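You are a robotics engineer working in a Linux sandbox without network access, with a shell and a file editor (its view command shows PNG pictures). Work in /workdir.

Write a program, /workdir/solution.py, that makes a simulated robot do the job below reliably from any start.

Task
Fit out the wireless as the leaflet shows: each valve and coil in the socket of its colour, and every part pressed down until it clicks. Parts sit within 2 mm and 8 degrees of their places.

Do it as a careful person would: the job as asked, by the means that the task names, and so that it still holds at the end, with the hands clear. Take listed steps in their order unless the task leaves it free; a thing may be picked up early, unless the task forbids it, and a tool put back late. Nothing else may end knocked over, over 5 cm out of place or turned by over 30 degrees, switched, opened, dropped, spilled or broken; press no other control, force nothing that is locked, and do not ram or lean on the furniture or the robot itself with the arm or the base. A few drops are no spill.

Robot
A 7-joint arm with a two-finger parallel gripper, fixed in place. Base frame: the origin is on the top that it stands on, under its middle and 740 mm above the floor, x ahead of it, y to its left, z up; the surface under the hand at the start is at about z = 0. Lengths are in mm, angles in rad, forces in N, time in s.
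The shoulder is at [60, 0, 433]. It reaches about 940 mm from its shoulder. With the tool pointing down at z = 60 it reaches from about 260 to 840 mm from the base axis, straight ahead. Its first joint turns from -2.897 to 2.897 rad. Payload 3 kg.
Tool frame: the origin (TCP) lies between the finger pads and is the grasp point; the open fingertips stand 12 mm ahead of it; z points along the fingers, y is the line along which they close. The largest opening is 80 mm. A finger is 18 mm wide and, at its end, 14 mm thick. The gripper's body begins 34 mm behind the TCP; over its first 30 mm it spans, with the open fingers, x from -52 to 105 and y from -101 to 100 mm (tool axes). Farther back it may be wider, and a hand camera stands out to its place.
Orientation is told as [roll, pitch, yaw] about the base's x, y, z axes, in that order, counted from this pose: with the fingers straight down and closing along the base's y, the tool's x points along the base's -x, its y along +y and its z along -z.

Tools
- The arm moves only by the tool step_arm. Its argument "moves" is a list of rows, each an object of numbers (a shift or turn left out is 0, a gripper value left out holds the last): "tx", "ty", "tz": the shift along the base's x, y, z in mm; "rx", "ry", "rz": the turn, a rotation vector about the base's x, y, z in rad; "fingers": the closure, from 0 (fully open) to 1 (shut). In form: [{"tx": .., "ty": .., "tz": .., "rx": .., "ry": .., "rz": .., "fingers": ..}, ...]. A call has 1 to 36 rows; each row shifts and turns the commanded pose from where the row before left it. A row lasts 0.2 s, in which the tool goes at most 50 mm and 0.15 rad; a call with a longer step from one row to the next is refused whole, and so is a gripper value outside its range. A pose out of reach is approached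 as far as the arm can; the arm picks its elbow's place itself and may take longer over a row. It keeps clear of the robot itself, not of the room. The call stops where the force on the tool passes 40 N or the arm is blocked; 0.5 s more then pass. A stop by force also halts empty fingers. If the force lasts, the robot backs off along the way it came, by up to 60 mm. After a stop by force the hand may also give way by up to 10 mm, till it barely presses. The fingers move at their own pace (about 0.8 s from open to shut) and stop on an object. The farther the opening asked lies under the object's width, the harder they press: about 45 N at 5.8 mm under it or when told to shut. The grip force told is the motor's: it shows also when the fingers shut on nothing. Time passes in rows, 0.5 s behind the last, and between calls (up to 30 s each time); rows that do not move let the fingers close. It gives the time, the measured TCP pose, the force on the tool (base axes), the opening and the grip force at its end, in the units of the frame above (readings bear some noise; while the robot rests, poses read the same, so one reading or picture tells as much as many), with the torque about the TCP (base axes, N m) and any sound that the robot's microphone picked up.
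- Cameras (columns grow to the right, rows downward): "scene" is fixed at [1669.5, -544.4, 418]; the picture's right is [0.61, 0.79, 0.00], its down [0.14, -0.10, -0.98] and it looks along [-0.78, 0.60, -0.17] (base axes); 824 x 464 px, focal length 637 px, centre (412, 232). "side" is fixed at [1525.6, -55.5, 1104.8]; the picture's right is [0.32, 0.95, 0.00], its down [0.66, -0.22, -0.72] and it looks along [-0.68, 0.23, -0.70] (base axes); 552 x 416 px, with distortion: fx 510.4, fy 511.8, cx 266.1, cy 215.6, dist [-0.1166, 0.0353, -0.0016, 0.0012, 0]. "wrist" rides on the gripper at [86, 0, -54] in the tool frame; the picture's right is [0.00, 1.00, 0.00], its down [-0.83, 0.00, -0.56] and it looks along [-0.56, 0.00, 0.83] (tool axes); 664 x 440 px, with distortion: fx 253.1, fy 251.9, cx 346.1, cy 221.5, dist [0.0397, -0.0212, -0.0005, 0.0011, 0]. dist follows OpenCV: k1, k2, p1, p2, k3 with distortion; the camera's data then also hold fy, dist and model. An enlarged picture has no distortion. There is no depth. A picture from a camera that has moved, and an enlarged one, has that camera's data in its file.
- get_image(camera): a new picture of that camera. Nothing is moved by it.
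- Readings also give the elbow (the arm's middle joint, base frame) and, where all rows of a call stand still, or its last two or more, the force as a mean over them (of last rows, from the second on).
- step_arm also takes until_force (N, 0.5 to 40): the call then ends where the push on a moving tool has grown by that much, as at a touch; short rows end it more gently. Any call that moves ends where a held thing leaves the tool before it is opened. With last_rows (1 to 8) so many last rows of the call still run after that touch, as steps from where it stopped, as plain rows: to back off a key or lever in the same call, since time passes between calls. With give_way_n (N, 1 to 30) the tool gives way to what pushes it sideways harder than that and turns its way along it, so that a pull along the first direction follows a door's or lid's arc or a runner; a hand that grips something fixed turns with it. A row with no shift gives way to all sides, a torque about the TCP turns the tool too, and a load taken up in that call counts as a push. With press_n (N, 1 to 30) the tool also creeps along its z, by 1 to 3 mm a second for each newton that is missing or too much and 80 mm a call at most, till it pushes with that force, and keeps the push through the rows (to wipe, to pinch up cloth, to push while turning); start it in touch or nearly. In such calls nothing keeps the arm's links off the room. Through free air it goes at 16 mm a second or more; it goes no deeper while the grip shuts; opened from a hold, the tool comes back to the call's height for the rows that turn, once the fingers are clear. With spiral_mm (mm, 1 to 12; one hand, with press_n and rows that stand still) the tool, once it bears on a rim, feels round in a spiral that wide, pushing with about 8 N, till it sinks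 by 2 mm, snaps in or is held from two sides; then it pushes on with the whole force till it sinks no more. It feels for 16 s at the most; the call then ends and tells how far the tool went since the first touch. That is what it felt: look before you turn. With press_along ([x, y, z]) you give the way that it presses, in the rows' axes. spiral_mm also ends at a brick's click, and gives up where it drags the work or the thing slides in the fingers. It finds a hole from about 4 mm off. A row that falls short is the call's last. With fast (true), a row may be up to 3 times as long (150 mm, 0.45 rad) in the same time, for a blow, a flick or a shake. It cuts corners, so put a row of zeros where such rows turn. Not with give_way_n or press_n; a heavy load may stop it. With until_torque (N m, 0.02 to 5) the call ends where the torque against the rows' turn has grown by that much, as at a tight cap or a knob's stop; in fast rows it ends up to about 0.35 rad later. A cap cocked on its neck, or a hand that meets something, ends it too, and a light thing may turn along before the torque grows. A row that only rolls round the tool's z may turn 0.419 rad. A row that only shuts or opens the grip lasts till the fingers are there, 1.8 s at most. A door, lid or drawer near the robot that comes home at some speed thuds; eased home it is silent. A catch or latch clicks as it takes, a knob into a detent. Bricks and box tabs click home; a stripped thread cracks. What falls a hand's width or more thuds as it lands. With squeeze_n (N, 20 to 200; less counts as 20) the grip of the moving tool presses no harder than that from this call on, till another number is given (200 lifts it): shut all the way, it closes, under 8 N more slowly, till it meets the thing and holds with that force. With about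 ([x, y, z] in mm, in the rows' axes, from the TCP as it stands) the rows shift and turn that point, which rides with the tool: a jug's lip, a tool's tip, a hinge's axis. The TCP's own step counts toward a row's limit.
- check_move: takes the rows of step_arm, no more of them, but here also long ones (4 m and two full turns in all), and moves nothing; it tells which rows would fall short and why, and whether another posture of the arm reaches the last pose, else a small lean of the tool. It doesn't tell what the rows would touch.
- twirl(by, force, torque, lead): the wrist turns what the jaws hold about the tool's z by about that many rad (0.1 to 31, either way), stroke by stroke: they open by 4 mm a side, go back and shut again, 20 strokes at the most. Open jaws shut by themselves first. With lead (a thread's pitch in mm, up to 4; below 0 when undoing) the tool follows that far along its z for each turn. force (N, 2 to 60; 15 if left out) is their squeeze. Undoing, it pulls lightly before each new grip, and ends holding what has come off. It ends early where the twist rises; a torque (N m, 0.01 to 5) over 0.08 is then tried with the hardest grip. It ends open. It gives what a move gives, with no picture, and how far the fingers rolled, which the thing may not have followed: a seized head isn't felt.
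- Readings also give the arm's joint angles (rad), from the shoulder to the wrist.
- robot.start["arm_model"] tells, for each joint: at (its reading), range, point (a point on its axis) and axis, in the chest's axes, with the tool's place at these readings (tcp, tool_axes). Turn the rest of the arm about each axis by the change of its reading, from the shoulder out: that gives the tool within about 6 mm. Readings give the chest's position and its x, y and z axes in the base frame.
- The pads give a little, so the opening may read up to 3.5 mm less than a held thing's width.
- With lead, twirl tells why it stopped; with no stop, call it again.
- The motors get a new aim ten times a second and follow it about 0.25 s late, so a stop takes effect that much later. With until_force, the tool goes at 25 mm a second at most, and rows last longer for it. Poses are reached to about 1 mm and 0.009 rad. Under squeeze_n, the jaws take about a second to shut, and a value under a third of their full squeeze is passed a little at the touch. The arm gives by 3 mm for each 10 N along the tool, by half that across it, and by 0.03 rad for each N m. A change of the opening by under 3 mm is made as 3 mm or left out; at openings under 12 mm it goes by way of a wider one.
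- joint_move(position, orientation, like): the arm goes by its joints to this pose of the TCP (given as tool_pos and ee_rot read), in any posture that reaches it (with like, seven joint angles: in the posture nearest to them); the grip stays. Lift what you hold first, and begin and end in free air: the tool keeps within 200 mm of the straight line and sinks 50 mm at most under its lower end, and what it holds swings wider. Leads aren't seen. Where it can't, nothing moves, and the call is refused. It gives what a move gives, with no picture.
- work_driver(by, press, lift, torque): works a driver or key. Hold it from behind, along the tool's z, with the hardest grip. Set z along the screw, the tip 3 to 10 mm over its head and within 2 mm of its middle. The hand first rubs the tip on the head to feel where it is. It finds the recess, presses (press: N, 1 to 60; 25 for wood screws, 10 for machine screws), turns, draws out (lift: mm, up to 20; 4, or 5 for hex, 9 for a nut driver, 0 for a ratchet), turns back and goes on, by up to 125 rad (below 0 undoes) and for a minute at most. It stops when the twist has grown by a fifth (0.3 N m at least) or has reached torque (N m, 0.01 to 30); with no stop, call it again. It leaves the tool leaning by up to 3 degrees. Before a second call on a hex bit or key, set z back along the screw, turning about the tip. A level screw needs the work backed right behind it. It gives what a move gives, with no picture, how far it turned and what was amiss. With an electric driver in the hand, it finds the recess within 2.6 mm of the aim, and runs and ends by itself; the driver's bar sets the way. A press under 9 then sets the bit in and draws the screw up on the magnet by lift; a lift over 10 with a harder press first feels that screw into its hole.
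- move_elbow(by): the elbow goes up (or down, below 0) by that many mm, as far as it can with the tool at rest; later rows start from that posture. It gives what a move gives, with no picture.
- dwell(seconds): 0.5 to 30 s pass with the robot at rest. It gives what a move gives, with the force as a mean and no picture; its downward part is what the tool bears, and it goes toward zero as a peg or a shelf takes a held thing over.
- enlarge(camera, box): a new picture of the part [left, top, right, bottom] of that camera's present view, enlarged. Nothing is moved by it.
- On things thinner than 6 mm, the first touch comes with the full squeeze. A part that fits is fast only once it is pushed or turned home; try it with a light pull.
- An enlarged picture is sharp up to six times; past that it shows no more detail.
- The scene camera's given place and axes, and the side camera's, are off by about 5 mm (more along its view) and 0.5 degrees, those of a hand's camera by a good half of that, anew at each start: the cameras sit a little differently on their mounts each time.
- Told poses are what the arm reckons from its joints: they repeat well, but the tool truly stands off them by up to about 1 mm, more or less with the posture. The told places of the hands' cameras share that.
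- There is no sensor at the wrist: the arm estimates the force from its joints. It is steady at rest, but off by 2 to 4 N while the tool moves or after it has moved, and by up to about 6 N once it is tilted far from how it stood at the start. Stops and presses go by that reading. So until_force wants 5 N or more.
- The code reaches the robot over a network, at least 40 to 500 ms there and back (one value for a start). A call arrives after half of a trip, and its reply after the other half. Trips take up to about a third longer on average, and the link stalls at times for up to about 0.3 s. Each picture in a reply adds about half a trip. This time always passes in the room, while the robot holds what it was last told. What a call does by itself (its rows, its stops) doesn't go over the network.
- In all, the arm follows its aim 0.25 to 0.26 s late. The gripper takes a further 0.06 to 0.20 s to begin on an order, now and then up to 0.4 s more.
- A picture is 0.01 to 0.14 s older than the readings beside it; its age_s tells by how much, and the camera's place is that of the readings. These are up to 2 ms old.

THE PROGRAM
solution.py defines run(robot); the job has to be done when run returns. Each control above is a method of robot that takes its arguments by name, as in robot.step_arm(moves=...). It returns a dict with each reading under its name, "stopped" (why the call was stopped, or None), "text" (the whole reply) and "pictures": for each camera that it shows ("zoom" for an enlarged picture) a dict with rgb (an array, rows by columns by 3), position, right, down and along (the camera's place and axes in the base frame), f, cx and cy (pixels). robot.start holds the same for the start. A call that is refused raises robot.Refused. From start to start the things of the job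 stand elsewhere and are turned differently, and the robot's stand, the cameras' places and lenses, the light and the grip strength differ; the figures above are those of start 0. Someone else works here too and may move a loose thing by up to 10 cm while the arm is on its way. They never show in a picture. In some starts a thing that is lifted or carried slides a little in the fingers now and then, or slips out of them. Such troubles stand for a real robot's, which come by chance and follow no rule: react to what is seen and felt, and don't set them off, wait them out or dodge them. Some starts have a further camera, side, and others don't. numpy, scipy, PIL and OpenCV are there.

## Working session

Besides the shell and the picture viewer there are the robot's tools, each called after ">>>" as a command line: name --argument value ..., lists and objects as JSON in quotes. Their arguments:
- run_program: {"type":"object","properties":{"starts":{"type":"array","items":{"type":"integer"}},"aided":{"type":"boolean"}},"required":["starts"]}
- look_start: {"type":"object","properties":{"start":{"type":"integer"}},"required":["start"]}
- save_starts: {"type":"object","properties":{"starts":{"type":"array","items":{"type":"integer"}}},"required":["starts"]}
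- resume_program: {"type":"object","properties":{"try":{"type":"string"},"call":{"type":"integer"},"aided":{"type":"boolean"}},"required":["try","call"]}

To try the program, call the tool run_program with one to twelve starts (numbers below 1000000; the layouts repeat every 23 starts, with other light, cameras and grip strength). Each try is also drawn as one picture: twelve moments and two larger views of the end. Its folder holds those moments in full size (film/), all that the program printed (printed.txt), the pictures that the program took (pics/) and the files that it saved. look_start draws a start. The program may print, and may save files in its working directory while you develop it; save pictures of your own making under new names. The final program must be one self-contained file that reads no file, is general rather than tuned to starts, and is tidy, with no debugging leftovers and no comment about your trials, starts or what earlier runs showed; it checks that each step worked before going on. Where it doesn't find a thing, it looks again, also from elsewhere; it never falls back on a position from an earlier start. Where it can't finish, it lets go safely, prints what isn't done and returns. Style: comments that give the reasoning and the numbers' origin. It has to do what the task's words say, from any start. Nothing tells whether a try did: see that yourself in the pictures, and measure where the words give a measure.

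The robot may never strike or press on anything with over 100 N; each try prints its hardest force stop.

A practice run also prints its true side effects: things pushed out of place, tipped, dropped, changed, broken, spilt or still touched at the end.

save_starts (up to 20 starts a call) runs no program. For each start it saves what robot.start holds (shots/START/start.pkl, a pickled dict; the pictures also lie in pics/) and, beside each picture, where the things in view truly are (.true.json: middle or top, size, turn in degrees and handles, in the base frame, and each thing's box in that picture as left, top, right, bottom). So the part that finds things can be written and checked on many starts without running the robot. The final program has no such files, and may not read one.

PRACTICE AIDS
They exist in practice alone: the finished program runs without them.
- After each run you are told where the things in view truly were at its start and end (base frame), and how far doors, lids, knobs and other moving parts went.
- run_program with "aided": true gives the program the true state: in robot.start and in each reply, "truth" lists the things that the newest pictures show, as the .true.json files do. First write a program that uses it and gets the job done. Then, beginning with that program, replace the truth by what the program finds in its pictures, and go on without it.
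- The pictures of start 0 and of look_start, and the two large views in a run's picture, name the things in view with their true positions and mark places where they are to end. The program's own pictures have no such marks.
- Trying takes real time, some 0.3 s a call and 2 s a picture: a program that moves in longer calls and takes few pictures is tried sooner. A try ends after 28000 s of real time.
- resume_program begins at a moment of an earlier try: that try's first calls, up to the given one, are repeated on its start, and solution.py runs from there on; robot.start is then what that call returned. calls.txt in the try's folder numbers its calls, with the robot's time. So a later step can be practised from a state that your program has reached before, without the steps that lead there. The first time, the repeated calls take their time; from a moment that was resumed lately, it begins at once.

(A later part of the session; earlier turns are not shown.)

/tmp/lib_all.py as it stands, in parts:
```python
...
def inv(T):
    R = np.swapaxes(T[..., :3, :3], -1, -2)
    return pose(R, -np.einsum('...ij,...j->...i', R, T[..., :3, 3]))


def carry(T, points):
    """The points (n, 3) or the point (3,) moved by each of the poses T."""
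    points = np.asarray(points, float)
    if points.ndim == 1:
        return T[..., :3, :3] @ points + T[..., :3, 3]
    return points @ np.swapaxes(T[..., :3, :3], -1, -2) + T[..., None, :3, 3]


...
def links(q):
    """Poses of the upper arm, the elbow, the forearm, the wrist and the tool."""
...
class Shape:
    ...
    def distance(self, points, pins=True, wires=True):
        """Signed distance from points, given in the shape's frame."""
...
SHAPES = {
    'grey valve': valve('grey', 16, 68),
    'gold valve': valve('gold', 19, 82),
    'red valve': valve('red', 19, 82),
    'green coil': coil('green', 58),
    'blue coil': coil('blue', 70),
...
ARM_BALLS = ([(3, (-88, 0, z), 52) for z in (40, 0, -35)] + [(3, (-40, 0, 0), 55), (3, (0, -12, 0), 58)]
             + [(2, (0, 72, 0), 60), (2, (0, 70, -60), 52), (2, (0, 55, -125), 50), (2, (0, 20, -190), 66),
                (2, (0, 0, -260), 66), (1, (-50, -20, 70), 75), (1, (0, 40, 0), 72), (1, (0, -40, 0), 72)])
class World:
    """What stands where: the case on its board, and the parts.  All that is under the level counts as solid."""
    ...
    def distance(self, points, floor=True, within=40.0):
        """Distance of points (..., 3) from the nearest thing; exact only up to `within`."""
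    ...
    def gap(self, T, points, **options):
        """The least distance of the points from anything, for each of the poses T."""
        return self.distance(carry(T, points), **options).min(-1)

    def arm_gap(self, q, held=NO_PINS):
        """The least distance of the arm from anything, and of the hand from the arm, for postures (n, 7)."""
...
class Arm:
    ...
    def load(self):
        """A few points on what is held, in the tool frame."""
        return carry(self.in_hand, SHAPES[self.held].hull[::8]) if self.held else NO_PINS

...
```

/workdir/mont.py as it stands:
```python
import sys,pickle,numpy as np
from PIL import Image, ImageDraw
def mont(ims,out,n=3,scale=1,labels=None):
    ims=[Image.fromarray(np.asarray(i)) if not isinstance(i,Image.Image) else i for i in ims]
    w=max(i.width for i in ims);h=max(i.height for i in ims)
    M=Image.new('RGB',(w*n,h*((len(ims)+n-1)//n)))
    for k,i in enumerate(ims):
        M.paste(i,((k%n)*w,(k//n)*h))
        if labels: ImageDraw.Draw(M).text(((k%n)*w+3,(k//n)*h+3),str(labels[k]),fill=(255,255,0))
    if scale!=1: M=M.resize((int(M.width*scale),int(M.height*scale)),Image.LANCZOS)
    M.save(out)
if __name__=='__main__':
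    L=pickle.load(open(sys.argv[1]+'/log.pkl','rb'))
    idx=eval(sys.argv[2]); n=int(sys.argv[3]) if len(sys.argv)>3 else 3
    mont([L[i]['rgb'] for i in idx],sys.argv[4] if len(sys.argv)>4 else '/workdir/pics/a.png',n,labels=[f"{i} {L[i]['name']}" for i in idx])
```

```bash
cd /workdir && cat src/j_job.py
```

```text
# --------------------------------------------------------------------------
# The job
# --------------------------------------------------------------------------

SQUEEZE = 40.0          # enough for the pads to pass on a push of 30 N, and no more, since the valves are glass
TOUCH = 8.0             # the force's reading wanders by up to 4 N while the arm moves
PRESS_STEP = 2.2        # adds about 7 N, since the arm gives by 3 mm for each 10 N
HARDEST_PUSH = 38.0     # under the 40 N at which the robot stops and backs off
# How far above its seat a part first meets what it goes onto: the valve's top, the spindle; else its pins' length.
ENTRY = {'can': SOCKET_TOP + SHAPES['grey valve'].top - PANEL_TOP, 'knob': SPINDLE_TOP - PANEL_TOP}
# A pin's tip is 1.15 mm less in radius than its hole, so pins find their holes from about 1.2 mm or 6 degrees off.
# These are the places to try in turn: along the camera's line of sight, where one camera is least sure, across it,
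# and turned by so many degrees.
PECKS = ((0, 0, 0), (1.3, 0, 0), (-1.3, 0, 0), (0, 1.2, 0), (0, -1.2, 0), (0, 0, 6), (0, 0, -6), (2.6, 0, 0),
         (-2.6, 0, 0), (1.3, 1.2, 0), (1.3, -1.2, 0), (-1.3, 1.2, 0), (-1.3, -1.2, 0), (0, 2.4, 0), (0, -2.4, 0))
FINGER_MARKS = np.array([(0, 20, 0), (0, -20, 0), (0, 0, -35)])


class Job(Lookout):

    def __init__(self, robot):
        super().__init__(Arm(robot))
        self.failed_grips = []        # tool poses at which a part could not be taken
        self.pushes = []              # where the fingers began, and the stroke
        self.failed_holds = []        # (part, tilt of the fingers) with which it could not be placed
        self.misses = [np.zeros(2)]   # by how much holes were off their sighted places, in the terms of PECKS

    # ---- taking and letting go

    def take(self, name, grip, width):
        """Pick the part up with this grip."""
        arm, shape = self.arm, SHAPES[name]
        T, others = self.world.parts[name], self.world.without(name)
        self.failed_grips.append(T @ grip)        # until it proves otherwise
        # Open as wide as the neighbours allow: that forgives more.
        openings = np.minimum(width + np.array([PLAY, 10, 14, 20]), FULL_OPENING)
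        costs, q = hand_costs(others, np.tile(T @ grip, (len(openings), 1, 1)), openings, arm.q)
        k = (costs - 0.05 * openings).argmin()
        before = T @ grip @ pose(p=-APPROACH * UP)
        if not np.isfinite(costs[k]):
            raise Setback(f'no room to take the {name}')
        arm.fingers(openings[k])
        arm.come(self.world, before, T @ grip, q[k])
        # A last look, since the part may have been moved while the arm was on its way.
        view = self.picture_of(carry(T, shape.hull[::5]), 12)
        seen, share = max((fit_edges(shape, T, [view], others, windows, NEAR, pins=False)
                           for windows in ((2, 1.2), (4, 2, 1.2))), key=lambda fit: fit[1])
        vote = Search([view], self.world, self.white).judge(name, seen)[0]
        dev_note('before', name, openings[k], share, vote, seen[:3, 3] - T[:3, 3], apart(name, T, seen), views=[view], items=[(name, seen)])  #DEV
        # Where its colours don't bear the part out, its edges have to be the plainer.
        if share < (0.15 if vote > 0.2 else 0.35) or apart(name, T, seen) > 4:
            raise Setback(f'the {name} is not where it was')
        tool = shifted(T @ grip, (seen @ grip - T @ grip)[:3, 3])

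        def give_up(why):
            arm.held, self.world = None, others.with_part(name, seen)
            arm.fingers(openings[k])
            arm.line(before, step=15)
            return Setback(f'{why} the {name}')

        if not arm.steer(tool @ pose(p=-12 * UP), until_force=TOUCH):
            arm.steer(tool, until_force=TOUCH)
        dev_note('  at grip', *difference(tool, arm.tool), arm.force)  #DEV
        if np.linalg.norm(arm.tool[:3, 3] - tool[:3, 3]) > 3:
            raise give_up('the hand met something at')
        arm.fingers(0, squeeze_n=SQUEEZE)
        dev_note('  gripped', arm.opening, width, arm.force, arm.reply['grip_force'])  #DEV
        if abs(arm.opening + 1 - width) > 4:        # the pads give, so the opening reads up to 3.5 mm short
            raise give_up('the fingers missed')
        arm.held, arm.grip_width, self.world = name, arm.opening, others
        self.loosen_spin(name)
        # The pads have centred the part between them.
        arm.in_hand = inv(arm.tool) @ seen
        arm.in_hand = shifted(arm.in_hand, -carry(arm.in_hand, grip[2, 3] * UP) * [0, 1, 0])
        down = arm.aim
        if arm.line(shifted(down, 25 * UP), until_force=15) and arm.tool[2, 3] < down[2, 3] + 20:
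            arm.line(down, until_force=TOUCH)
            raise give_up('something holds down')
        self.failed_grips.pop()
        arm.rise(self.world)

    def let_go(self):
        """Open the fingers as far as there is room, and draw them back off the part."""
        arm, name = self.arm, self.arm.held
        T, arm.held = arm.tool @ arm.in_hand, None
        openings = np.minimum(arm.grip_width + 1 + np.array([20, 14, 10, PLAY]), FULL_OPENING)
        gaps = np.array([self.world.gap(arm.tool, finger_points(opening)) for opening in openings])
        self.world = self.world.with_part(name, T)
        self.loosen_spin(name)
        arm.fingers(openings[np.argmax(gaps >= min(4, gaps[-1] - 0.5))])
        back = arm.aim @ pose(p=-np.array([10, 20, 30, APPROACH])[:, None] * UP)
        arm.line(back[np.argmax(np.r_[self.world.without(name).gap(back[1:], arm.moving_points()) < 1, True])], step=12)

    # ---- putting a held part in its place

    def bad_hold(self, why):
        """The setback for a way of holding that led nowhere; it is noted, so that another is chosen next time."""
        axis = self.arm.in_hand[:3, 2]
        self.failed_holds.append((self.arm.held, np.arctan2(-axis[0], -axis[2]) / DEG))
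        return Setback(why)

    def has_room(self, place):
        """Whether the hand, as it now holds the part, is clear of everything with the part at this place."""
        return self.world.gap(place @ inv(self.arm.in_hand), np.concatenate(
            [HAND_FINE, finger_points(self.arm.grip_width + PLAY - 1)])) > 0.5

    def still_held_well(self, place):
        """Measure the held part anew; tell whether the hand can still bring it to the place about as planned."""
        planned = carry(inv(self.arm.in_hand), HAND_COARSE)
        self.measure_held()
        change = np.linalg.norm(carry(inv(self.arm.in_hand), HAND_COARSE) - planned, axis=1).max()
        return change < 20 and self.has_room(place)

    def hover(self, place, q, height):
        """Bring the held part to this height over the place; tell whether the plan still holds."""
        tool = place @ inv(self.arm.in_hand)
        self.arm.come(self.world, shifted(tool, height * UP), tool, q)
        return self.still_held_well(place)

    def offset(self, place):
        """Where the held part's lower end is, seen from the place."""
        arm = self.arm
        return carry(arm.tool @ arm.in_hand, SHAPES[arm.held].bottom * UP) - carry(place, SHAPES[arm.held].bottom * UP)

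    def lower(self, place, entry):
        """Lower the held part till it touches, aiming most exactly at the entry height; return the height left."""
        arm = self.arm

        def go(height):
            return arm.steer(shifted(place @ inv(arm.in_hand), height * UP), until_force=TOUCH)

        heights = [entry + extra for extra in (7, 4, 2.5) if entry + extra < self.offset(place)[2] - 1]
        if not any(go(height) for height in heights):
            for height in entry + np.array([2, 1.5, 1.2, 1]):
                if np.linalg.norm(self.offset(place)[:2]) < 0.45 or go(height):
                    break
            dev_note('  entering', self.offset(place), difference(place, arm.tool @ arm.in_hand)[1] / DEG)  #DEV
            go(-3.0)
        dev_note('  touched', self.offset(place), arm.force)  #DEV
        return self.offset(place)[2]

    def feel_in(self, place, entry, enough):
        """Lower the part till no more than enough is left; while it lands on the rim, try a little to the side.

        Return the place where it went in, or None.
        """
        arm = self.arm
        along = unit((place[:3, 3] - (arm.tool @ self.camera.mount)[:3, 3]) * [1, 1, 0])
        axes = np.stack([along, np.cross(UP, along)])
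        for *step, spin in PECKS:
            # What is left of the camera's error is much the same for all parts.
            there = shifted(place, (step + np.mean(self.misses, 0)) @ axes) @ pose(turn(2, spin * DEG))
            if spin and not (len(SHAPES[arm.held].pins) and self.has_room(there)):
                continue
            left = self.lower(there, entry)
            if left < enough:
                dev_note('in', arm.held, step, spin, np.mean(self.misses, 0), axes @ self.offset(place), arm.clicked)  #DEV
                self.misses.append(axes @ self.offset(place))
                return there
            arm.line(shifted(arm.aim, (max(entry - left, 0) + 9) * UP))
            # A touch may swing the part in the fingers; and one that comes early isn't the rim's.
            if not self.still_held_well(place) or left > entry + 5:
                break
        return None

    def press(self, want):
        """Press straight down through the tool pose want until a click is heard, or as hard as is allowed.

        Under load the arm gives sideways as well, which would tilt the part by 2 degrees; so each step steers back.
        """
        arm = self.arm

        def lean_on(deeper):
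            shift, twist = difference(arm.tool, want)
            stopped = arm.line(pose(Rotation.from_rotvec(0.7 * twist).as_matrix() @ arm.aim[:3, :3],
                                    arm.aim[:3, 3] + 1.3 * shift * [1, 1, 0] - deeper * UP), pressing=True)
            dev_note('  press', arm.tool[:3, 3] - want[:3, 3], arm.force, arm.clicked, aim=arm.aim, tool=arm.tool, force=arm.force, torque=arm.reply['torque'])  #DEV
            return stopped

        hardest = 12.0
        for _ in range(14):
            spare = HARDEST_PUSH - np.linalg.norm(arm.force)
            if arm.clicked or spare < 2 or lean_on(min(PRESS_STEP, 0.29 * spare)):
                break
            hardest = max(hardest, arm.force[2])
        # The click may come 1.5 mm before the part sits flat, so the push goes on till it is harder than it has been.
        for _ in range(4 * arm.clicked):
            spare = HARDEST_PUSH - np.linalg.norm(arm.force)
            more = arm.force[2] < hardest + 3 and spare > 7
            aslant = np.linalg.norm(arm.tool[:2, 3] - want[:2, 3]) > 0.6 and spare > 3
            if not (more or aslant) or lean_on(1.5 * more):
                break
        # Take the load off, or the arm springs down as the fingers open.
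        arm.line(shifted(arm.tool, -0.8 * UP))

    def thumb(self, name):
        """Press on the top of a part that stands on its seat, with shut fingers."""
        arm = self.arm
        yaw, lean = grid(np.arange(0, 360, 30), (0, 20)).T * DEG
        top = carry(self.world.parts[name], SHAPES[name].top * UP)
        tools = pose(turn(2, yaw) @ turn(1, lean) @ FINGERS_DOWN, top) @ pose(p=(0, 0, -12))
        costs, q = hand_costs(self.world.without(name), tools, np.zeros(len(tools)), arm.q)
        k = (costs + 3 * lean).argmin()
        if np.isfinite(costs[k]):
            arm.rise(self.world)
            arm.fingers(0)
            arm.come(self.world, shifted(tools[k], 14 * UP), tools[k], q[k])
            arm.line(shifted(tools[k], -3 * UP), until_force=TOUCH)
            self.press(arm.tool)
            arm.line(shifted(arm.aim, 20 * UP))
            arm.fingers(FULL_OPENING)

    def seat(self, name, place, q):
        """Put the held part on its seat and press it home; False if it has to be planned anew."""
        arm, entry = self.arm, ENTRY.get(name, PIN_LENGTH)
        if not self.hover(place, q, entry + 18):
            return False
        if name == 'can':
            # The valve leaves 7 mm all round; it is the socket that has to be met exactly.
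            entry = SOCKET_TOP - PANEL_TOP
            if arm.steer(shifted(place @ inv(arm.in_hand), (entry + 18) * UP), until_force=TOUCH):
                raise Setback('the can does not go over the valve')
        arm.clicked = False
        there = self.feel_in(self.sight(CASE_MARKS, place), entry, entry - 3)
        if there is None:
            raise self.bad_hold(f'the {name} does not go in')
        # The holes have by now put the pins in their true place.
        self.press(shifted(there, self.offset(there) * [1, 1, 0]) @ inv(arm.in_hand))
        dev_note('pressed', name, arm.clicked, self.offset(there), arm.force)  #DEV
        self.let_go()
        if not arm.clicked:
            self.thumb(name)
        if not arm.clicked:
            raise Setback(f'the {name} did not click')
        self.world = self.world.with_part(name, pose(there[:3, :3], self.world.seat(name)[:3, 3]))
        self.seated.add(name)
        self.check_seats([name], [self.picture_of(carry(self.world.parts[name], SHAPES[name].hull[::5]), 10)])
        return True

    def park(self, name, onward, shun=()):
        """Set the held part down where it can be taken better; False if that has to be planned anew."""
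        arm = self.arm
        found = best_parking(self.world, name, arm.in_hand, arm.grip_width + 1, onward, self.spin_known(name), shun)
        if found is None:
            raise self.bad_hold(f'no place to set the {name} down')
        place, q = found
        dev_note('park', name, carry(inv(self.world.board), place[:3, 3]), place[:3, 2])  #DEV
        if not self.hover(place, q, 25):
            return False
        if abs(place[2, 3] - RACK_TOP) < 3 and place[2, 2] > 0.99:
            place = self.sight(RACK_MARKS, place)
            x = place[:3, :3].T @ (arm.tool @ arm.in_hand)[:3, 0]
            if self.feel_in(place @ pose(turn(2, np.arctan2(x[1], x[0]))), PIN_LENGTH, 2.5) is None:
                raise Setback(f'the {name} does not go into the rack')
            arm.line(shifted(arm.tool, -0.3 * UP))
            self.let_go()
        else:
            arm.line(shifted(place @ inv(arm.in_hand), 12 * UP), until_force=TOUCH)
            self.set_down()
        return True

    def set_down(self):
        """Lower the held part gently onto whatever is under it, and let go."""
        arm = self.arm
        self.spins.pop(arm.held, None)
        lowest = carry(arm.tool, arm.moving_points())[:, 2].min()
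        arm.line(shifted(arm.aim, -(lowest + 5) * UP), until_force=6)
        arm.line(shifted(arm.tool, -0.3 * UP))
        self.let_go()

    # ---- choosing what to do

    def push(self, name, start, q, stroke):
        """Slide the part along with shut fingers, a stretch at a time."""
        arm = self.arm
        dev_note('push', name, carry(inv(self.world.board), start[:3, 3]), stroke @ self.world.board[:3, :3])  #DEV
        stroke = stroke * min(1, 130 / np.linalg.norm(stroke))
        self.pushes.append((start[:3, 3], stroke))
        arm.fingers(0)
        arm.come(self.world, start, shifted(start, stroke), q)
        begin = arm.tool[:3, 3]
        arm.line(shifted(start, stroke), until_force=12)
        gone = arm.tool[:3, 3] - begin
        dev_note('pushed', np.linalg.norm(gone), arm.force)  #DEV
        for moved, T in shove(self.world.without(*self.seated), name, gone - 6 * unit(gone)).items():
            self.world = self.world.with_part(moved, T)
            self.spins.pop(moved, None)
        arm.line(shifted(arm.tool, -4 * unit(stroke)))
        arm.rise(self.world)

    def at_its_turn(self, name):
        """The world as it will be when the part's turn comes, if the others of its step go first."""
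        step = next(k for k, names in enumerate(STEPS) if name in names)
        earlier = [n for names in STEPS[:step + 1] for n in names if n != name and n not in self.seated]
        return World(self.world.case, {**{n: self.world.seat(n) for n in earlier},
                                       **{n: T for n, T in self.world.parts.items() if n in self.seated or n == name}})

    def hemmed_in(self, name):
        """Whether the parts that go before it would leave no grip on this one, or only a clearly worse one."""
        then = best_grip(self.at_its_turn(name), name)[0]
        return then > 3.5 and then >= best_grip(World(self.world.case, {name: self.world.parts[name]}), name)[0] + 1

    def choose_grip(self, name, to_seat):
        """The best grip on a loose part as (cost, grip, width), and the onward costs of all grips.

        What has failed once costs more; a grip that has failed three times is ruled out.
        """
        grips = grips_of(name)
        future = self.world if to_seat else self.at_its_turn(name)
        onward = onward_costs(future.without(name), name, seat_costs(future, name))
        for tilt in (tilt for part, tilt in self.failed_holds if part == name):
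            onward = onward + 4 * np.exp(-((grips.tilt[:, None] - tilt) / 12) ** 2)
        marks, failures = carry(self.world.parts[name] @ grips.tools, FINGER_MARKS), 0.0
        for failed in self.failed_grips:
            unlike = np.linalg.norm(marks - carry(failed, FINGER_MARKS), axis=-1).max(-1)
            failures = failures + np.exp(-(unlike / 25) ** 2)
        costs = onward if self.spin_known(name) else any_spin(name, onward)
        return best_grip(self.world, name, costs + np.where(failures < 2, REGRIP * failures, np.inf)), onward

    def move(self, name, to_seat, shun=()):
        """One pick and place: onto the seat if that is wanted and the grip allows it, else to a better place.

        Tell whether there was a grip to be had.
        """
        arm = self.arm
        (cost, grip, width), onward = self.choose_grip(name, to_seat)
        dev_note('grip', name, cost, dev_grip(inv(grip)), width)  #DEV
        if not np.isfinite(cost):
            return False
        self.take(name, grip, width)
        to_seat &= self.measure_held()
        for _ in range(5):
            places = self.world.seat(name) @ symmetric_turns(name)
            costs, q = placing_costs(self.world, arm.in_hand, arm.grip_width + 1, places, arm.q)
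            dev_note('  seat costs', costs.min())  #DEV
            if to_seat and np.isfinite(costs.min()):
                done = self.seat(name, places[costs.argmin()], q[costs.argmin()])
            else:
                done = self.park(name, onward, shun)
            arm.rise(self.world)
            if done:
                return True
        raise Setback(f'the {name} keeps sliding in the fingers')

    def advance(self, name, to_seat):
        """Do the next thing toward getting the part seated, or only out into the open."""
        self.arm.fingers(FULL_OPENING)
        self.inspect(name)
        if can_take(self.world, name) and self.move(name, to_seat):
            return
        other, push = way_to_free(self.world, name, self.loose, self.pushes)
        if other != name:
            self.inspect(other)
            other, push = way_to_free(self.world, name, self.loose, self.pushes)
        if not push and self.move(other, False, [self.world.parts[name][:3, 3]]):
            return
        push = push or best_push(self.world, other, self.pushes) or nudge(self.world, other, self.pushes)
        if not push:
            raise Setback(f'no way to take the {other}')
        self.push(other, *push)

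    def recover(self):
        """After a setback: set down what is held, and get the hand into free air."""
        arm = self.arm
        if not self.world:
            return
        for _ in range(4):
            with contextlib.suppress(Setback, arm.robot.Refused, ValueError):
                arm.rise(self.world)
                if not arm.held:
                    arm.rise(self.room)
                    return arm.fingers(FULL_OPENING)
                self.measure_held()
                self.park(arm.held, np.zeros(grips_of(arm.held).cost.shape))
        with contextlib.suppress(Setback, arm.robot.Refused):
            if arm.held:
                self.set_down()
            arm.rise(self.world)

    @property
    def waiting(self):
        return [name for step in STEPS for name in step if name not in self.seated]

    def next_step(self):
        """Work on the part whose turn it is; False if that isn't to be found."""
        due = [name for name in next(step for step in STEPS if self.waiting[0] in step) if name in self.loose]
        if not due:
            return False
        # A part that the seated ones would hem in has to come out while there is still room.
        hemmed = [name for name in self.waiting if name in self.loose and name != due[0] and self.hemmed_in(name)]
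        dev_note('== next', due[0], hemmed)  #DEV
        self.advance(*((hemmed[0], False) if hemmed else (due[0], True)))
        return True

    def last_look(self):
        """Look the finished wireless over from the front and the back, which also leaves the hand well clear."""
        middle = carry(self.world.case, 100 * UP)
        views = [self.overview(middle, np.arctan2(*side * self.world.case[1::-1, 1])) for side in (1, -1)]
        self.check_seats(self.seated - {'grey valve'}, views)        # that one is under the can

    def work(self):
        """Go on till all is seated; the limits are several times what eight parts need, and only rule out a loop."""
        in_vain = setbacks = 0
        for _ in range(90):
            try:
                if not self.world:
                    self.survey(self.find_case())
                if not self.waiting:
                    return self.last_look()
                # A part that isn't seen may be hidden by another: go on as far as possible, and then look again.
                missing, left = len(self.missing), len(self.waiting)
                if missing and in_vain < 1 or not self.next_step():
                    self.survey()
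                    in_vain = in_vain + 1 if len(self.missing) >= missing else 0
                if in_vain > 3:
                    return print('Not found:', ', '.join(self.missing))
                setbacks *= len(self.waiting) == left
            # A ValueError is what a fit makes of a picture that shows nothing of use.
            except (Setback, self.arm.robot.Refused, ValueError) as setback:
                print('Setback:', setback)
                dev_setback()  #DEV
                self.recover()
                in_vain, setbacks = 0, setbacks + 1
                if setbacks > 14:
                    return print('Too many setbacks with one part.')


def run(robot):
    job = Job(robot)
    try:
        job.work()
    finally:
        if job.waiting:
            job.recover()
        print('Not fitted: ' + ', '.join(job.waiting) if job.waiting else 'All parts are seated and have clicked.')
```

```bash
cd /workdir && cat fake.py && cat expo.py && cat build.py dev.py && tail -30 fk/6.txt | cut -c1-200; grep TOUCH fk/5.txt | cut -c1-250
```

```text
# kinematic stand-in: python fake.py FIRST LAST [drop chance per glide] [real]
import os; os.environ['OMP_NUM_THREADS']=os.environ['OPENBLAS_NUM_THREADS']='1'
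import warnings; warnings.simplefilter("ignore")
import sys,glob,pickle,time,types,numpy as np,traceback
src=''.join(open(f).read() for f in sorted(glob.glob('/workdir/src/[a-z]_*.py')))+open('/workdir/dev.py').read()
fn='/tmp/lib_fake%d.py'%os.getpid(); open(fn,'w').write(src); exec(compile(src,fn,'exec'))
gt=pickle.load(open('/workdir/gt.pkl','rb')); START=pickle.load(open('/workdir/shots/0/start.pkl','rb'))
DEV_MAX_SETBACKS=25
NAME={id(s):n for n,s in SHAPES.items()}
def lying(name,rng,az=None):
    sh=SHAPES[name]; az=rng.uniform(0,360) if az is None else az
    tilt=sh.lies; u=rng.random()
    if name=='knob': tilt=[0,np.pi,sh.lies][rng.integers(3)]
    elif name=='can' and u<0.15: tilt=[0,np.pi][rng.integers(2)]
    elif 'coil' in name and u<0.08: tilt=np.pi
    return tilted(sh,tilt,[az],[[90,270][rng.integers(2)] if sh.bars else rng.uniform(0,360)])[0,0]
def settle(W,name,T):
    sh=SHAPES[name]; T=shifted(T,200*UP)
    for _ in range(60):
        g=W.gap(T,sh.hull)
        if g<0.05: break
        T=shifted(T,-g*UP)
    return T
class Fake:
    class Refused(Exception): pass
    def __init__(self,W,rng,drop):
        self.W,self.rng,self.drop=W,rng,drop; self.q=np.array(START['joint angles']); self.aim=self.T; self.opening=80.; self.held=None; self.t=0; self.heard=None; self.seated=set(); self.touch=[]; self.track=[]; self.drops=0
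        self.start=dict(START,**self.reply()); self.mount=inv(self.T)@camera_pose(START['pictures']['wrist'])
    @property
    def T(self): return links(self.q)[-1]
    def reply(self,stopped=None):
        T=self.T; h,self.heard=self.heard,None
        return {'tool_pos':T[:3,3],'ee_rot':Rotation.from_matrix(T[:3,:3]@FINGERS_DOWN).as_euler('xyz'),'joint angles':self.q,'wrist_force':[0,0,0],'torque':[0,0,0],'gripper_width':self.opening,'grip_force':40,'stopped':stopped,'time_s':self.t,'heard':h}
    def truth(self,name): return self.T@self.in_hand if name==self.held else self.W.parts[name]
    def fall(self):
        name=self.held; p=middle_of(name,self.truth(name)); self.held=None; self.opening=0.; self.drops+=1
        for k in range(3000):
            xy=p[:2]+self.rng.normal(0,45+k/30,2); T=settle(World(self.W.case),name,shifted(lying(name,self.rng),np.r_[xy,0])); hull=carry(T,SHAPES[name].hull); z=hull[:,2].min()
            tab,board=self.W.edge_distances(middle_of(name,T))
            if z<11 and tab<-40 and (board<-15 or z<1) and self.W.gap(T,SHAPES[name].hull,floor=False)>0 and np.linalg.norm(xy)<840: break
        self.W=self.W.with_part(name,T); dev_note('## DROP',name,carry(inv(self.W.board),middle_of(name,T)),(inv(self.W.board)@T)[:3,2])
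    def grip(self,closure):
        want=80*(1-closure); self.t+=1.5
        if self.held and want>self.opening:
            name,T=self.held,self.truth(self.held); self.held=None; sh=SHAPES[name]
            if name in self.seated: T=pose(T[:3,:3],self.W.seat(name)[:3,3])
            elif len(sh.pins) and T[2,2]>0.99: T=pose(T[:3,:3],np.r_[T[:2,3],RACK_TOP])
            else:
                az=np.arctan2(T[1,2],T[0,2]); up=T[2,2]>(0.6 if sh.squat else 0.97); y=T[:3,:3].T@frame_along(T[:3,2])[:,1]
                R=tilted(sh,0 if up else np.pi if T[2,2]<-0.95 else sh.lies,[az/DEG],[([90,270][int(y[0]<0)] if sh.bars else np.arctan2(y[0],y[1])/DEG)])[0,0]
                T=settle(self.W,name,shifted(R,middle_of(name,T)*[1,1,0]))
            self.W=self.W.with_part(name,T)
        elif want<self.opening and not self.held:
            for name,T in self.W.parts.items():
                if name not in self.seated and SHAPES[name].distance(carry(inv(T)@self.T,grid([0],[0],(-4,0,4,8)))).min()<0:
                    for o in np.arange(self.opening,want,-0.5):
                        if SHAPES[name].distance(carry(inv(T)@self.T,finger_points(o))).min()<-0.5:
                            self.held,self.in_hand,self.opening=name,inv(self.T)@T,o; self.W=self.W.without(name); return
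        if not self.held: self.opening=want
    def expose(self,dt):
        if self.held and self.held not in self.seated:
            p=carry(inv(self.W.board),middle_of(self.held,self.truth(self.held))); self.track.append((self.held,dt,p))
    def check(self,what):
        g=self.W.gap(self.T,np.concatenate([HAND_COARSE,finger_points(self.opening)])); a=self.W.arm_gap(self.q[None])[0]
        if min(g,a)<-1: self.touch.append(min(g,a)); dev_note('## TOUCH',what,g,a,traceback.extract_stack()[-5].name)
    def step_arm(self,moves,until_force=None,**k):
        self.t+=0.5
        for i,m in enumerate(moves):
            if 'fingers' in m: self.grip(m['fingers']); continue
            s=np.array([m['tx'],m['ty'],m['tz']]); w=np.array([m['rx'],m['ry'],m['rz']]); self.t+=0.2
            if np.linalg.norm(s)>50 or np.linalg.norm(w)>0.15: raise self.Refused('row too long')
            n=int(np.linalg.norm(s)/1.5)+1 if until_force else 1
            for _ in range(n):
                self.aim=pose(Rotation.from_rotvec(w/n).as_matrix()@self.aim[:3,:3],self.aim[:3,3]+s/n)
                q=follow(self.q[None],self.aim[None],5)[0]
                if np.isnan(q).any(): self.aim=self.T; dev_note('## SHORT'); return self.reply()
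                before=self.T; self.q=q
                if self.held:
                    T=self.truth(self.held); off=T[:3,3]-self.W.seat(self.held)[:3,3]
                    if np.linalg.norm(off[:2])<3 and T[2,2]>0.99:
                        if off[2]<0.5: self.heard='snap'; self.seated.add(self.held)
                        if off[2]<0.5 and until_force: return self.reply('as much as was asked')
                    elif until_force and s[2]<0 and self.W.gap(T,SHAPES[self.held].hull)<0: return self.reply('as much as was asked')
                elif until_force==12:
                    for _ in range(1):
                        for name,T in self.W.parts.items():
                            if name not in self.seated and SHAPES[name].distance(carry(inv(T)@self.T,finger_points(0))).min()<0:
                                P=dict(self.W.parts); P[name]=shifted(T,s/n); todo=[name]; done={name}
                                while todo:
                                    a=todo.pop()
                                    for b in P:
                                        if b not in done and b not in self.seated and SHAPES[b].distance(carry(inv(P[b])@P[a],SHAPES[a].hull)).min()<-2.5:
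                                            P[b]=shifted(P[b],s/n); done.add(b); todo.append(b)
                                if min(World(self.W.case).gap(P[a],SHAPES[a].hull) for a in done)<-4:
                                    self.aim=before; self.q=follow(self.q[None],before[None],5)[0]; return self.reply('as much as was asked')
                                self.W=World(self.W.case,P); break
            if until_force!=12: self.check('row')
            self.expose(0.2*max(1,np.linalg.norm(s)/5) if until_force else 0.2)
            if self.held and self.held not in self.seated and not until_force and len(moves)>4 and self.rng.random()<self.drop/len(moves) and self.drops<5:
                self.fall(); self.aim=self.T; return self.reply('the held thing left the tool')
        return self.reply()
    def joint_move(self,position,orientation,like):
        T=pose(Rotation.from_euler('xyz',orientation).as_matrix()@FINGERS_DOWN,position)
        q=follow(np.clip(np.array(like)+self.rng.normal(0,0.08,7),JOINT_LOW+0.05,JOINT_HIGH-0.05)[None],T[None],20)[0]
        self.q=np.array(like) if np.isnan(q).any() else q; self.aim=T; self.t+=2; self.check('joint'); self.expose(2.); return self.reply()
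    def enlarge(self,camera,box):
        C=self.T@self.mount; L=START['pictures']['wrist']; k=664/(box[2]-box[0])
        return dict(self.reply(),pictures={'zoom':dict(rgb=np.zeros((440,664,3),np.uint8),position=C[:3,3],right=C[:3,0],down=C[:3,1],along=C[:3,2],f=L['f']*k,cx=(L['cx']-box[0])*k,cy=(L['cy']-box[1])*k)})
def near(name,T): return np.linalg.norm(middle_of(name,T)-middle_of(name,R.truth(name)))
def fit_edges(shape,T,*a,**k):
    name=NAME.get(id(shape))
    return (T,0.6) if name is None else (R.truth(name),0.6) if near(name,T)<50 else (T,0.05)
class Search:
    def __init__(self,views,world,white): self.world=world
    def judge(self,name,T): return (2.,30.) if near(name,T)<12 else (-1.,30.)
    def find(self,name,region,guess=None): return (R.truth(name),2.,30.) if np.linalg.norm(region-middle_of(name,R.truth(name)),axis=1).min()<40 else (guess if guess is not None else pose(),-1.,30.)
    def place(self,name,T): self.world=self.world.with_part(name,T)
    def remove(self,name): self.world=self.world.without(name)
def find_spin(shape,T,view,world):
    s=np.zeros(len(SPINS)); s[::len(SPINS)//len(shape.pins)]=20*(visible_outline(shape,T,view,world,1.5)[2].sum()>8); return s
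spot_case=lambda view:R.W.case; fit_case=lambda views,case:(case,np.eye(4),24); grey_socket_colour=lambda *a:np.ones(3)
def dev_view(view,arm,reply): view.index=0; DEV['arm']=arm
def layout(seed,real):
    rng=np.random.default_rng(seed)
    if real: return World(gt[seed%23]['case'],gt[seed%23]['parts']),'real%d'%(seed%23),rng
    while True:
        i,j=rng.integers(23,size=2); case=shifted(gt[i]['case'],np.r_[rng.uniform(-15,15,2),0]); M=case@inv(gt[j]['case'])
        W=World(case,{n:M@T for n,T in gt[j]['parts'].items()}); r=[np.linalg.norm(middle_of(n,T)[:2]) for n,T in W.parts.items()]
        if i!=j and min(r)>235 and max(r)<835: return W,'case%d parts%d'%(i,j),rng
if __name__=='__main__':
  os.makedirs('/workdir/fk',exist_ok=True)
  for seed in range(int(sys.argv[1]),int(sys.argv[2])+1):
    W,label,rng=layout(seed,'real' in sys.argv); R=Fake(W,rng,float(sys.argv[3])); DEV.update(notes=[],setbacks=0,arm=None,job=None); t0=time.process_time()
    import io,contextlib as cl
    with cl.redirect_stdout(io.StringIO()) as out:
        try: _run(R)
        except Exception: dev_note('!! CRASH',traceback.format_exc()[-900:])
    lines=[n['line'] for n in DEV['notes']]; open('/workdir/fk/%d.txt'%seed,'w').write('\n'.join(lines)+'\n'); pickle.dump((W.case,DEV['notes'],R.track),open('/workdir/fk/%d.pkl'%seed,'wb'))
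    import collections
    sb=collections.Counter(l[9:] for l in out.getvalue().splitlines() if l.startswith('Setback') and 'left the' not in l)
    print(seed,label,'OK' if len(R.seated)==8 else 'FAIL %d'%len(R.seated),'CRASH'*any('CRASH' in l for l in lines),'drops',R.drops,'takes',sum('gripped' in l for l in lines),'push',sum('pushed' in l for l in lines),'touch',len(R.touch),'%.0f'%min(R.touch+[0]),'cpu %.0f'%(time.process_time()-t0),dict(sb) or '',flush=True)
import pickle,sys,numpy as np,glob
d=sys.argv[1]; tot={}; rows=[]
for s in range(23):
    try: case,notes,track=pickle.load(open(f'{d}/{s}.pkl','rb'))
    except Exception: continue
    r={}
    for name,dt,p in track:
        k=name.split()[-1]; h=max(p[2]-35,0)
        over_case=abs(p[0])<140 and -15<p[1]<145
        a=r.setdefault(k,np.zeros(4)); a+=[dt,dt*h,dt*h*(not over_case),0]; a[3]=max(a[3],p[2])
    for k in r: tot.setdefault(k,[]).append(r[k])
    rows.append('%2d '%s+' '.join('%s %3.0fs %4.0f max%3.0f'%(k,r[k][0],r[k][2],r[k][3]) for k in ('coil','can','valve') if k in r)+' takes %d'%sum('gripped' in n['line'] for n in notes))
if len(sys.argv)>2: print('\n'.join(rows))
for k in tot: print(k,len(tot[k]),'time %.0f  h*t %.0f  h*t off case %.0f  max %.0f'%tuple(np.mean(tot[k],0)))
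import glob,sys,re
src=''.join(open(f).read() for f in sorted(glob.glob('/workdir/src/[a-z]_*.py')))
if 'final' in sys.argv:
    src=''.join(l for l in src.splitlines(True) if not l.rstrip().endswith('#DEV'))
    src=re.sub(r'\n{4,}','\n\n\n',src)
    assert 'dev_' not in src
else:
    src+=open('/workdir/dev.py').read()
    for a in sys.argv[1:]: src+='\n'+open(a).read()
compile(src,'solution.py','exec')
open('/workdir/solution.py','w').write(src); print(len(src.splitlines()),'lines')


import pickle, time, traceback
DEV = {'views': [], 'notes': [], 'arm': None, 'setbacks': 0}
np.set_printoptions(suppress=True, precision=2, linewidth=200)


def dev_view(view, arm, reply):
    view.index = len(DEV['views'])
    d = dict(view.__dict__); d['rgb'] = cv2.imencode('.png', view.rgb.astype(np.uint8))[1]
    d['truth'] = reply.get('truth'); d['q'] = arm.q
    DEV['views'].append(d); DEV['arm'] = arm


def dev_grip(in_hand):
    G = inv(in_hand); z = G[:3, 2]
    return 'h%.0f a%.0f t%.0f' % (G[2, 3], np.arctan2(-G[2, 0], -z[2]) / DEG, np.arctan2(G[1, 1], G[0, 1]) / DEG)


def dev_note(*what, views=(), **more):
    if what[0] == '  arrive' and what[1] < 1.5 and what[2] < 1.2:
        DEV['arrivals'] = DEV.get('arrivals', 0) + 1
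        return
    def f(x):
        return '%.2f' % x if isinstance(x, (float, np.floating)) else str(x)
    text = ' '.join(map(f, what))
    t = DEV['arm'].reply['time_s'] if DEV['arm'] else 0
    line = '%d t%.0f %s %s' % (len(DEV['notes']), t, text, ['v%d' % v.index for v in views][-2:] if views else '')
    job = DEV.get('job')
    DEV['notes'].append(dict(more, line=line, views=[v.index for v in views], parts=dict(job.world.parts) if job and job.world else {},
                             seated=set(job.seated) if job else set(), q=job.arm.q if job else None, in_hand=job.arm.in_hand if job else None))


def dev_setback():
    DEV['setbacks'] += 1
    dev_note('!! SETBACK', traceback.format_exc().strip().splitlines()[-1])
    if DEV['setbacks'] > DEV_MAX_SETBACKS:
        raise RuntimeError('too many setbacks')


DEV_MAX_SETBACKS = 8
_run = run
_init = Job.__init__


def _dev_init(self, robot):
    _init(self, robot); DEV['job'] = self


Job.__init__ = _dev_init


def run(robot):
    t0 = time.time()
    try:
        _run(robot)
    except Exception:
        dev_note('!! CRASH', traceback.format_exc()[-900:])
        print(traceback.format_exc()[-200:])
    job = DEV['job']
    print('seated', len(job.seated), 'setbacks', DEV['setbacks'], 'sim %.0f real %.0f cpu %.0f' % (job.arm.reply['time_s'], time.time() - t0, time.process_time()), 'views', len(DEV['views']))
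    open('notes.txt', 'w').write('\n'.join(n['line'] for n in DEV['notes']) + '\n')
    pickle.dump({'views': DEV['views'], 'notes': DEV['notes']}, open('log.pkl', 'wb'))


_note = Arm.note


def _dev_reply(self, reply):
    _note(self, reply)
    if reply.get('stopped') and 'as much as was asked' not in str(reply['stopped']) and DEV['arm']:
        import re
        kind = re.sub(r'[-0-9.]+', '', str(reply['stopped']))
        DEV.setdefault('stops', []).append(kind)
        if DEV['stops'].count(kind) < 3 or '40' in str(reply['stopped']):
            dev_note('  stopped', str(reply['stopped'])[:150], traceback.extract_stack()[-3].name, traceback.extract_stack()[-4].name)


Arm.note = _dev_reply
142 t375   press [-0.  -0.  -4.5] [0. 0. 0.] True 
143 t375 ## TOUCH row -4.23 45.00 press 
144 t376   press [ 0.  0. -6.] [0. 0. 0.] True 
145 t376 ## TOUCH row -4.25 45.00 seat 
146 t377 pressed gold valve True [ 0.  -0.  -6.8] [0. 0. 0.] 
147 t380 check gold valve 0.60 2.00 30.00 [0. 0. 0.] ['v0']
148 t403 search red valve 2.00 30.00 0.60 ['v0', 'v0']
149 t415 inspect red valve 2.00 30.00 0.60 0.00 ['v0', 'v0']
150 t415 search red valve 2.00 30.00 0.60 ['v0', 'v0']
151 t426 inspect red valve 2.00 30.00 0.60 0.00 ['v0', 'v0']
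152 t449 search red valve 2.00 30.00 0.60 ['v0', 'v0']
153 t456 inspect red valve 2.00 30.00 0.60 0.00 ['v0', 'v0']
154 t456 search red valve 2.00 30.00 0.60 ['v0', 'v0']
155 t467 inspect red valve 2.00 30.00 0.60 0.00 ['v0', 'v0']
156 t487 search red valve 2.00 30.00 0.60 ['v0', 'v0']
157 t499 inspect red valve 2.00 30.00 0.60 0.00 ['v0', 'v0']
158 t499 search red valve 2.00 30.00 0.60 ['v0', 'v0']
159 t508 inspect red valve 2.00 30.00 0.60 0.00 ['v0', 'v0']
160 t530 search red valve 2.00 30.00 0.60 ['v0', 'v0']
161 t538 inspect red valve 2.00 30.00 0.60 0.00 ['v0', 'v0']
162 t538 search red valve 2.00 30.00 0.60 ['v0', 'v0']
163 t548 inspect red valve 2.00 30.00 0.60 0.00 ['v0', 'v0']
164 t566 search red valve 2.00 30.00 0.60 ['v0', 'v0']
165 t574 inspect red valve 2.00 30.00 0.60 0.00 ['v0', 'v0']
166 t574 search red valve 2.00 30.00 0.60 ['v0', 'v0']
167 t584 inspect red valve 2.00 30.00 0.60 0.00 ['v0', 'v0']
168 t608 search red valve 2.00 30.00 0.60 ['v0', 'v0']
169 t616 inspect red valve 2.00 30.00 0.60 0.00 ['v0', 'v0']
170 t616 search red valve 2.00 30.00 0.60 ['v0', 'v0']
171 t627 inspect red valve 2.00 30.00 0.60 0.00 ['v0', 'v0']
69 t167 ## TOUCH row 40.00 -1.98 come 
70 t167 ## TOUCH row 40.00 -8.32 come 
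71 t167 ## TOUCH row 40.00 -12.95 come 
72 t167 ## TOUCH row 40.00 -15.26 come 
74 t172 ## TOUCH row 40.00 -12.16 hover 
76 t173 ## TOUCH row 38.58 -3.23 seat 
86 t182 ## TOUCH row 23.50 -6.22 seat 
```

```bash
cd /workdir && cat explib.py | head -30; cat > t41.py <<'E'
from explib import *
import pickle
gt=pickle.load(open('gt.pkl','rb'))
for s in range(23):
    W=World(gt[s]['case'])
    out=[]
    for n,T in gt[s]['parts'].items():
        body=SHAPES[n].hull[SHAPES[n].hull[:,2]>0]
        g=W.gap(T,body)
        if g<-1.5: out.append((n,round(float(g),1),carry(inv(W.board),T[:3,3]).round(),(inv(W.board)@T)[:3,2].round(2)))
    print(s,out)
E
python t41.py; sed -n 55,90p fk/5.txt | cut -c1-220
```

```text
import numpy as np, pickle, time
from scipy.spatial.transform import Rotation as Rot
R0=np.diag([-1.,1,-1])
def rot_of(r): return Rot.from_euler('xyz',r['ee_rot']).as_matrix()@R0
def rpy(R): return Rot.from_matrix(R@R0).as_euler('xyz').tolist()
def Rz(a): return Rot.from_euler('z',a).as_matrix()
def Ry(a): return Rot.from_euler('y',a).as_matrix()
def Rx(a): return Rot.from_euler('x',a).as_matrix()
D=np.pi/180
class B:
    def __init__(s,robot):
        s.r=robot; s.last=robot.start; s.log=[]
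    @property
    def p(s): return np.array(s.last['tool_pos'])
    @property
    def R(s): return rot_of(s.last)
    def go(s,p,R=None,step=40,f=None,**k):
        R=s.R if R is None else R
        d=np.array(p)-s.p; w=Rot.from_matrix(R@s.R.T).as_rotvec()
        n=int(max(1,np.ceil(np.linalg.norm(d)/step),np.ceil(np.linalg.norm(w)/.13)))
        row=dict(zip(('tx','ty','tz','rx','ry','rz'),map(float,list(d/n)+list(w/n))))
        if f is not None: row['fingers']=f
        while n>0:
            s.last=s.r.step_arm(moves=[row]*min(n,36),**k); n-=36
        print('go',np.round(p,1),'->',s.last['tool_pos'],s.last['ee_rot'],s.last['stopped'],np.round(s.last['joint angles'],2),s.last['wrist_force'])
        return s.last
    def grip(s,f,**k):
        s.last=s.r.step_arm(moves=[{'fingers':f}],**k); print('grip',s.last['gripper_width'],s.last['grip_force']); return s.last
    def pic(s,cam='wrist',box=None,name=''):
        r=s.r.get_image(camera=cam) if box is None else s.r.enlarge(camera=cam,box=[float(x) for x in box])
54 t155   beside red valve 2.00 30.00 0.60 0.00 ['v0', 'v0']
55 t155   beside blue coil 2.00 30.00 0.60 0.00 ['v0', 'v0']
56 t155   beside green coil 2.00 30.00 0.60 0.00 ['v0', 'v0']
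57 t155   beside gold valve 2.00 30.00 0.60 0.00 ['v0', 'v0']
58 t155   beside knob 2.00 30.00 0.60 0.00 ['v0', 'v0']
59 t155   beside aerial 2.00 30.00 0.60 0.00 ['v0', 'v0']
60 t155 grip can 3.14 h50 a70 t100 51.00 
61 t157   escape None [ 1.44  0.64 -0.21  1.95 -0.24  1.03 -2.16] [ 0.86  0.53  0.16  2.4  -2.21  0.26 -1.08] 
62 t160   outside [ 0.  0. -8.] [0. 0. 0.] 
63 t161 before can 71.00 0.60 2.00 [0. 0. 0.] 0.00 ['v0']
64 t163   at grip [ 0. -0. -0.] [ 0. -0. -0.] [0. 0. 0.] 
65 t165   gripped 49.50 51.00 [0. 0. 0.] 40 
66 t165 held can 0.60 False 0.00 h50 a70 t100 ['v0', 'v0']
67 t165   seat costs 0.74 
68 t165   escape can [ 1.23  0.64 -0.17  2.24 -2.46  0.12 -0.69] [ 1.3   0.3  -0.2   2.51 -2.26  0.95 -3.37] 
69 t167 ## TOUCH row 40.00 -1.98 come 
70 t167 ## TOUCH row 40.00 -8.32 come 
71 t167 ## TOUCH row 40.00 -12.95 come 
72 t167 ## TOUCH row 40.00 -15.26 come 
73 t172   outside [ 0.  0. -8.] [0. 0. 0.] 
74 t172 ## TOUCH row 40.00 -12.16 hover 
75 t173 held can 0.60 False 0.00 h50 a70 t100 ['v0', 'v0']
76 t173 ## TOUCH row 38.58 -3.23 seat 
77 t174 sight 0.60 [0. 0. 0.] ['v0']
78 t176   entering [-0.   0.  14.5] [-0.  0.  0.] 
79 t176   touched [-0.    0.   -0.08] [0. 0. 0.] 
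80 t176 in can [0, 0] 0 [ 0. -0.] [ 0. -0.] True 
81 t177   press [ 0.   -0.   -1.58] [0. 0. 0.] True 
82 t178   press [ 0.    0.   -3.08] [0. 0. 0.] True 
83 t179   press [-0.    0.   -4.58] [0. 0. 0.] True 
84 t179   press [ 0.    0.   -6.08] [0. 0. 0.] True 
85 t180 pressed can True [-0.   -0.   -6.88] [0. 0. 0.] 
86 t182 ## TOUCH row 23.50 -6.22 seat 
87 t183 check can 0.60 2.00 30.00 [0. 0. 0.] ['v0']
88 t183 == next gold valve [] 
89 t185   escape None [ 2.15  0.89 -0.82  2.41 -2.09  0.65 -2.87] [ 0.24  0.89 -0.06  1.46 -0.06  1.07 -2.71] Traceback (most recent call last):
  File "/workdir/t41.py", line 5, in <module>
    W=World(gt[s]['case'])
      ^^^^^
NameError: name 'World' is not defined
```

```bash
cd /workdir && head -8 t40.py; sed -i 's/^from explib import \*/import glob; exec("".join(open(f).read() for f in sorted(glob.glob("src\/[a-z]_*.py")))+open("dev.py").read())/' t41.py && python t41.py
```

```text
from data import *
import time
np.set_printoptions(suppress=True,precision=1)
L=pickle.load(open('runs/026_start4606/log.pkl','rb')); case=[n for n in L['notes'] if 'white' in n][0]['case']
for k in (319,350,378):
    n=L['notes'][k]; W=World(case,n['parts']); loose=[a for a in W.parts if a not in n['seated']]
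    t=time.time(); other,push=way_to_free(W,'green coil',loose,[]); B=inv(W.board)
    print(k,other,push and (carry(B,push[0][:3,3]),B[:3,:3]@push[2],B[:3,:3]@push[0][:3,2]),'%.1f s'%(time.time()-t))
0 []
1 []
2 [('green coil', -2.0, array([ 126., -198.,   17.]), array([0.99, 0.1 , 0.03])), ('aerial', -2.2, array([341., -84.,  14.]), array([-0.55,  0.83,  0.09]))]
3 []
4 [('grey valve', -1.8, array([  86., -231.,   14.]), array([-0.69,  0.72,  0.04]))]
5 []
6 [('red valve', -4.7, array([199., -69.,  24.]), array([ 0.91, -0.42, -0.01])), ('green coil', -1.8, array([  72., -169.,   20.]), array([ 0.37, -0.93, -0.05]))]
7 [('can', -2.8, array([-244.,    8.,   33.]), array([ 0.91, -0.41,  0.02])), ('aerial', -2.0, array([253., -76.,  31.]), array([ 0.73,  0.66, -0.21]))]
8 [('grey valve', -2.3, array([-316.,  -97.,   23.]), array([ 0.99, -0.11,  0.07]))]
9 []
10 []
11 []
12 [('aerial', -3.3, array([303., -70.,  28.]), array([-0.13,  0.98, -0.12]))]
13 []
14 [('gold valve', -1.8, array([298., -62.,  26.]), array([-0.74, -0.67,  0.04])), ('red valve', -2.0, array([ 208., -131.,   29.]), array([ 0.22,  0.98, -0.04])), ('aerial', -1.6, array([338., -53.,  13.]), array([-0.82,  0.55,  0.17]))]
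15 [('aerial', -1.7, array([265., -93.,  29.]), array([ 0.62,  0.76, -0.19]))]
16 [('aerial', -1.9, array([287., -71.,  27.]), array([ 0.24,  0.96, -0.15]))]
17 [('green coil', -2.2, array([-273., -164.,   27.]), array([0.95, 0.3 , 0.01])), ('aerial', -2.5, array([266., -99.,  30.]), array([ 0.56,  0.8 , -0.22]))]
18 [('aerial', -2.4, array([305., -68.,  27.]), array([-0.13,  0.98, -0.11]))]
19 [('can', -2.0, array([-291.,   51.,   39.]), array([ 0.59, -0.81, -0.06])), ('aerial', -2.2, array([338., -70.,  12.]), array([-0.75,  0.64,  0.16]))]
20 []
21 [('grey valve', -1.6, array([  76., -184.,   14.]), array([-0.89, -0.45,  0.02])), ('green coil', -2.5, array([ -65., -185.,   19.]), array([-0.49, -0.87, -0.04])), ('blue coil', -1.8, array([  15., -183.,   18.]), array([-0.85, -0.52, -0.01]))]
22 [('gold valve', -1.6, array([   4., -162.,   26.]), array([ 0.61, -0.78, -0.15])), ('green coil', -1.7, array([-203., -148.,   34.]), array([ 0.23, -0.92, -0.31]))]
```

```bash
cd /workdir && cat > t42.py <<'E'
from data import *
np.set_printoptions(suppress=True,precision=2)
case,notes,track=pickle.load(open('fk/5.pkl','rb'))
for k in (68,69,72,73,76,79,86):
    n=notes[k]; W=World(case,n['parts']); q=n['q'][None]
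    fr=links(q); c=np.stack([carry(fr[k_],c) for k_,c,_ in ARM_BALLS],1)[0]; r=np.array([b[2] for b in ARM_BALLS])
    g=W.distance(c,within=120.)-r
    print(n['line'][:40],q[0],'ball',g.argmin(),g.min().round(1),c[g.argmin()],carry(inv(W.board),c[g.argmin()]),W.arm_gap(q))
E
python t42.py
```

```text
68 t165   escape can [ 1.23  0.64 -0.17  [ 1.23  0.64 -0.17  2.24 -2.46  0.12 -0.69] ball 10 45.0 [211.31 282.68 584.37] [-268.53  -26.98  584.49] [45.]
69 t167 ## TOUCH row 40.00 -1.98 come  [ 1.27  0.46 -0.2   2.45 -2.47  0.14 -0.68] ball 10 45.0 [190.79 244.22 627.06] [-289.07  -65.42  627.18] [45.]
72 t167 ## TOUCH row 40.00 -15.26 come  [ 1.27  0.46 -0.2   2.45 -2.47  0.14 -0.68] ball 10 45.0 [190.79 244.22 627.06] [-289.07  -65.42  627.18] [45.]
73 t172   outside [ 0.  0. -8.] [0. 0. 0 [ 2.23  0.68 -1.09  2.44 -2.21  0.55 -3.02] ball 11 -15.3 [-54.24 236.63 631.03] [-534.1   -72.87  631.16] [-15.26]
76 t173 ## TOUCH row 38.58 -3.23 seat  [ 2.21  0.7  -1.06  2.43 -2.21  0.56 -3.  ] ball 11 -12.2 [-54.33 241.47 625.04] [-534.19  -68.03  625.16] [-12.16]
79 t176   touched [-0.    0.   -0.08] [0 [ 2.05  0.95 -0.82  2.3  -2.17  0.63 -2.84] ball 11 24.8 [-51.19 288.12 546.51] [-531.02  -21.39  546.63] [24.81]
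86 t182 ## TOUCH row 23.50 -6.22 seat  [ 2.04  0.97 -0.8   2.29 -2.16  0.63 -2.83] ball 11 27.1 [-50.63 290.49 540.89] [-530.46  -19.02  541.01] [27.06]
```

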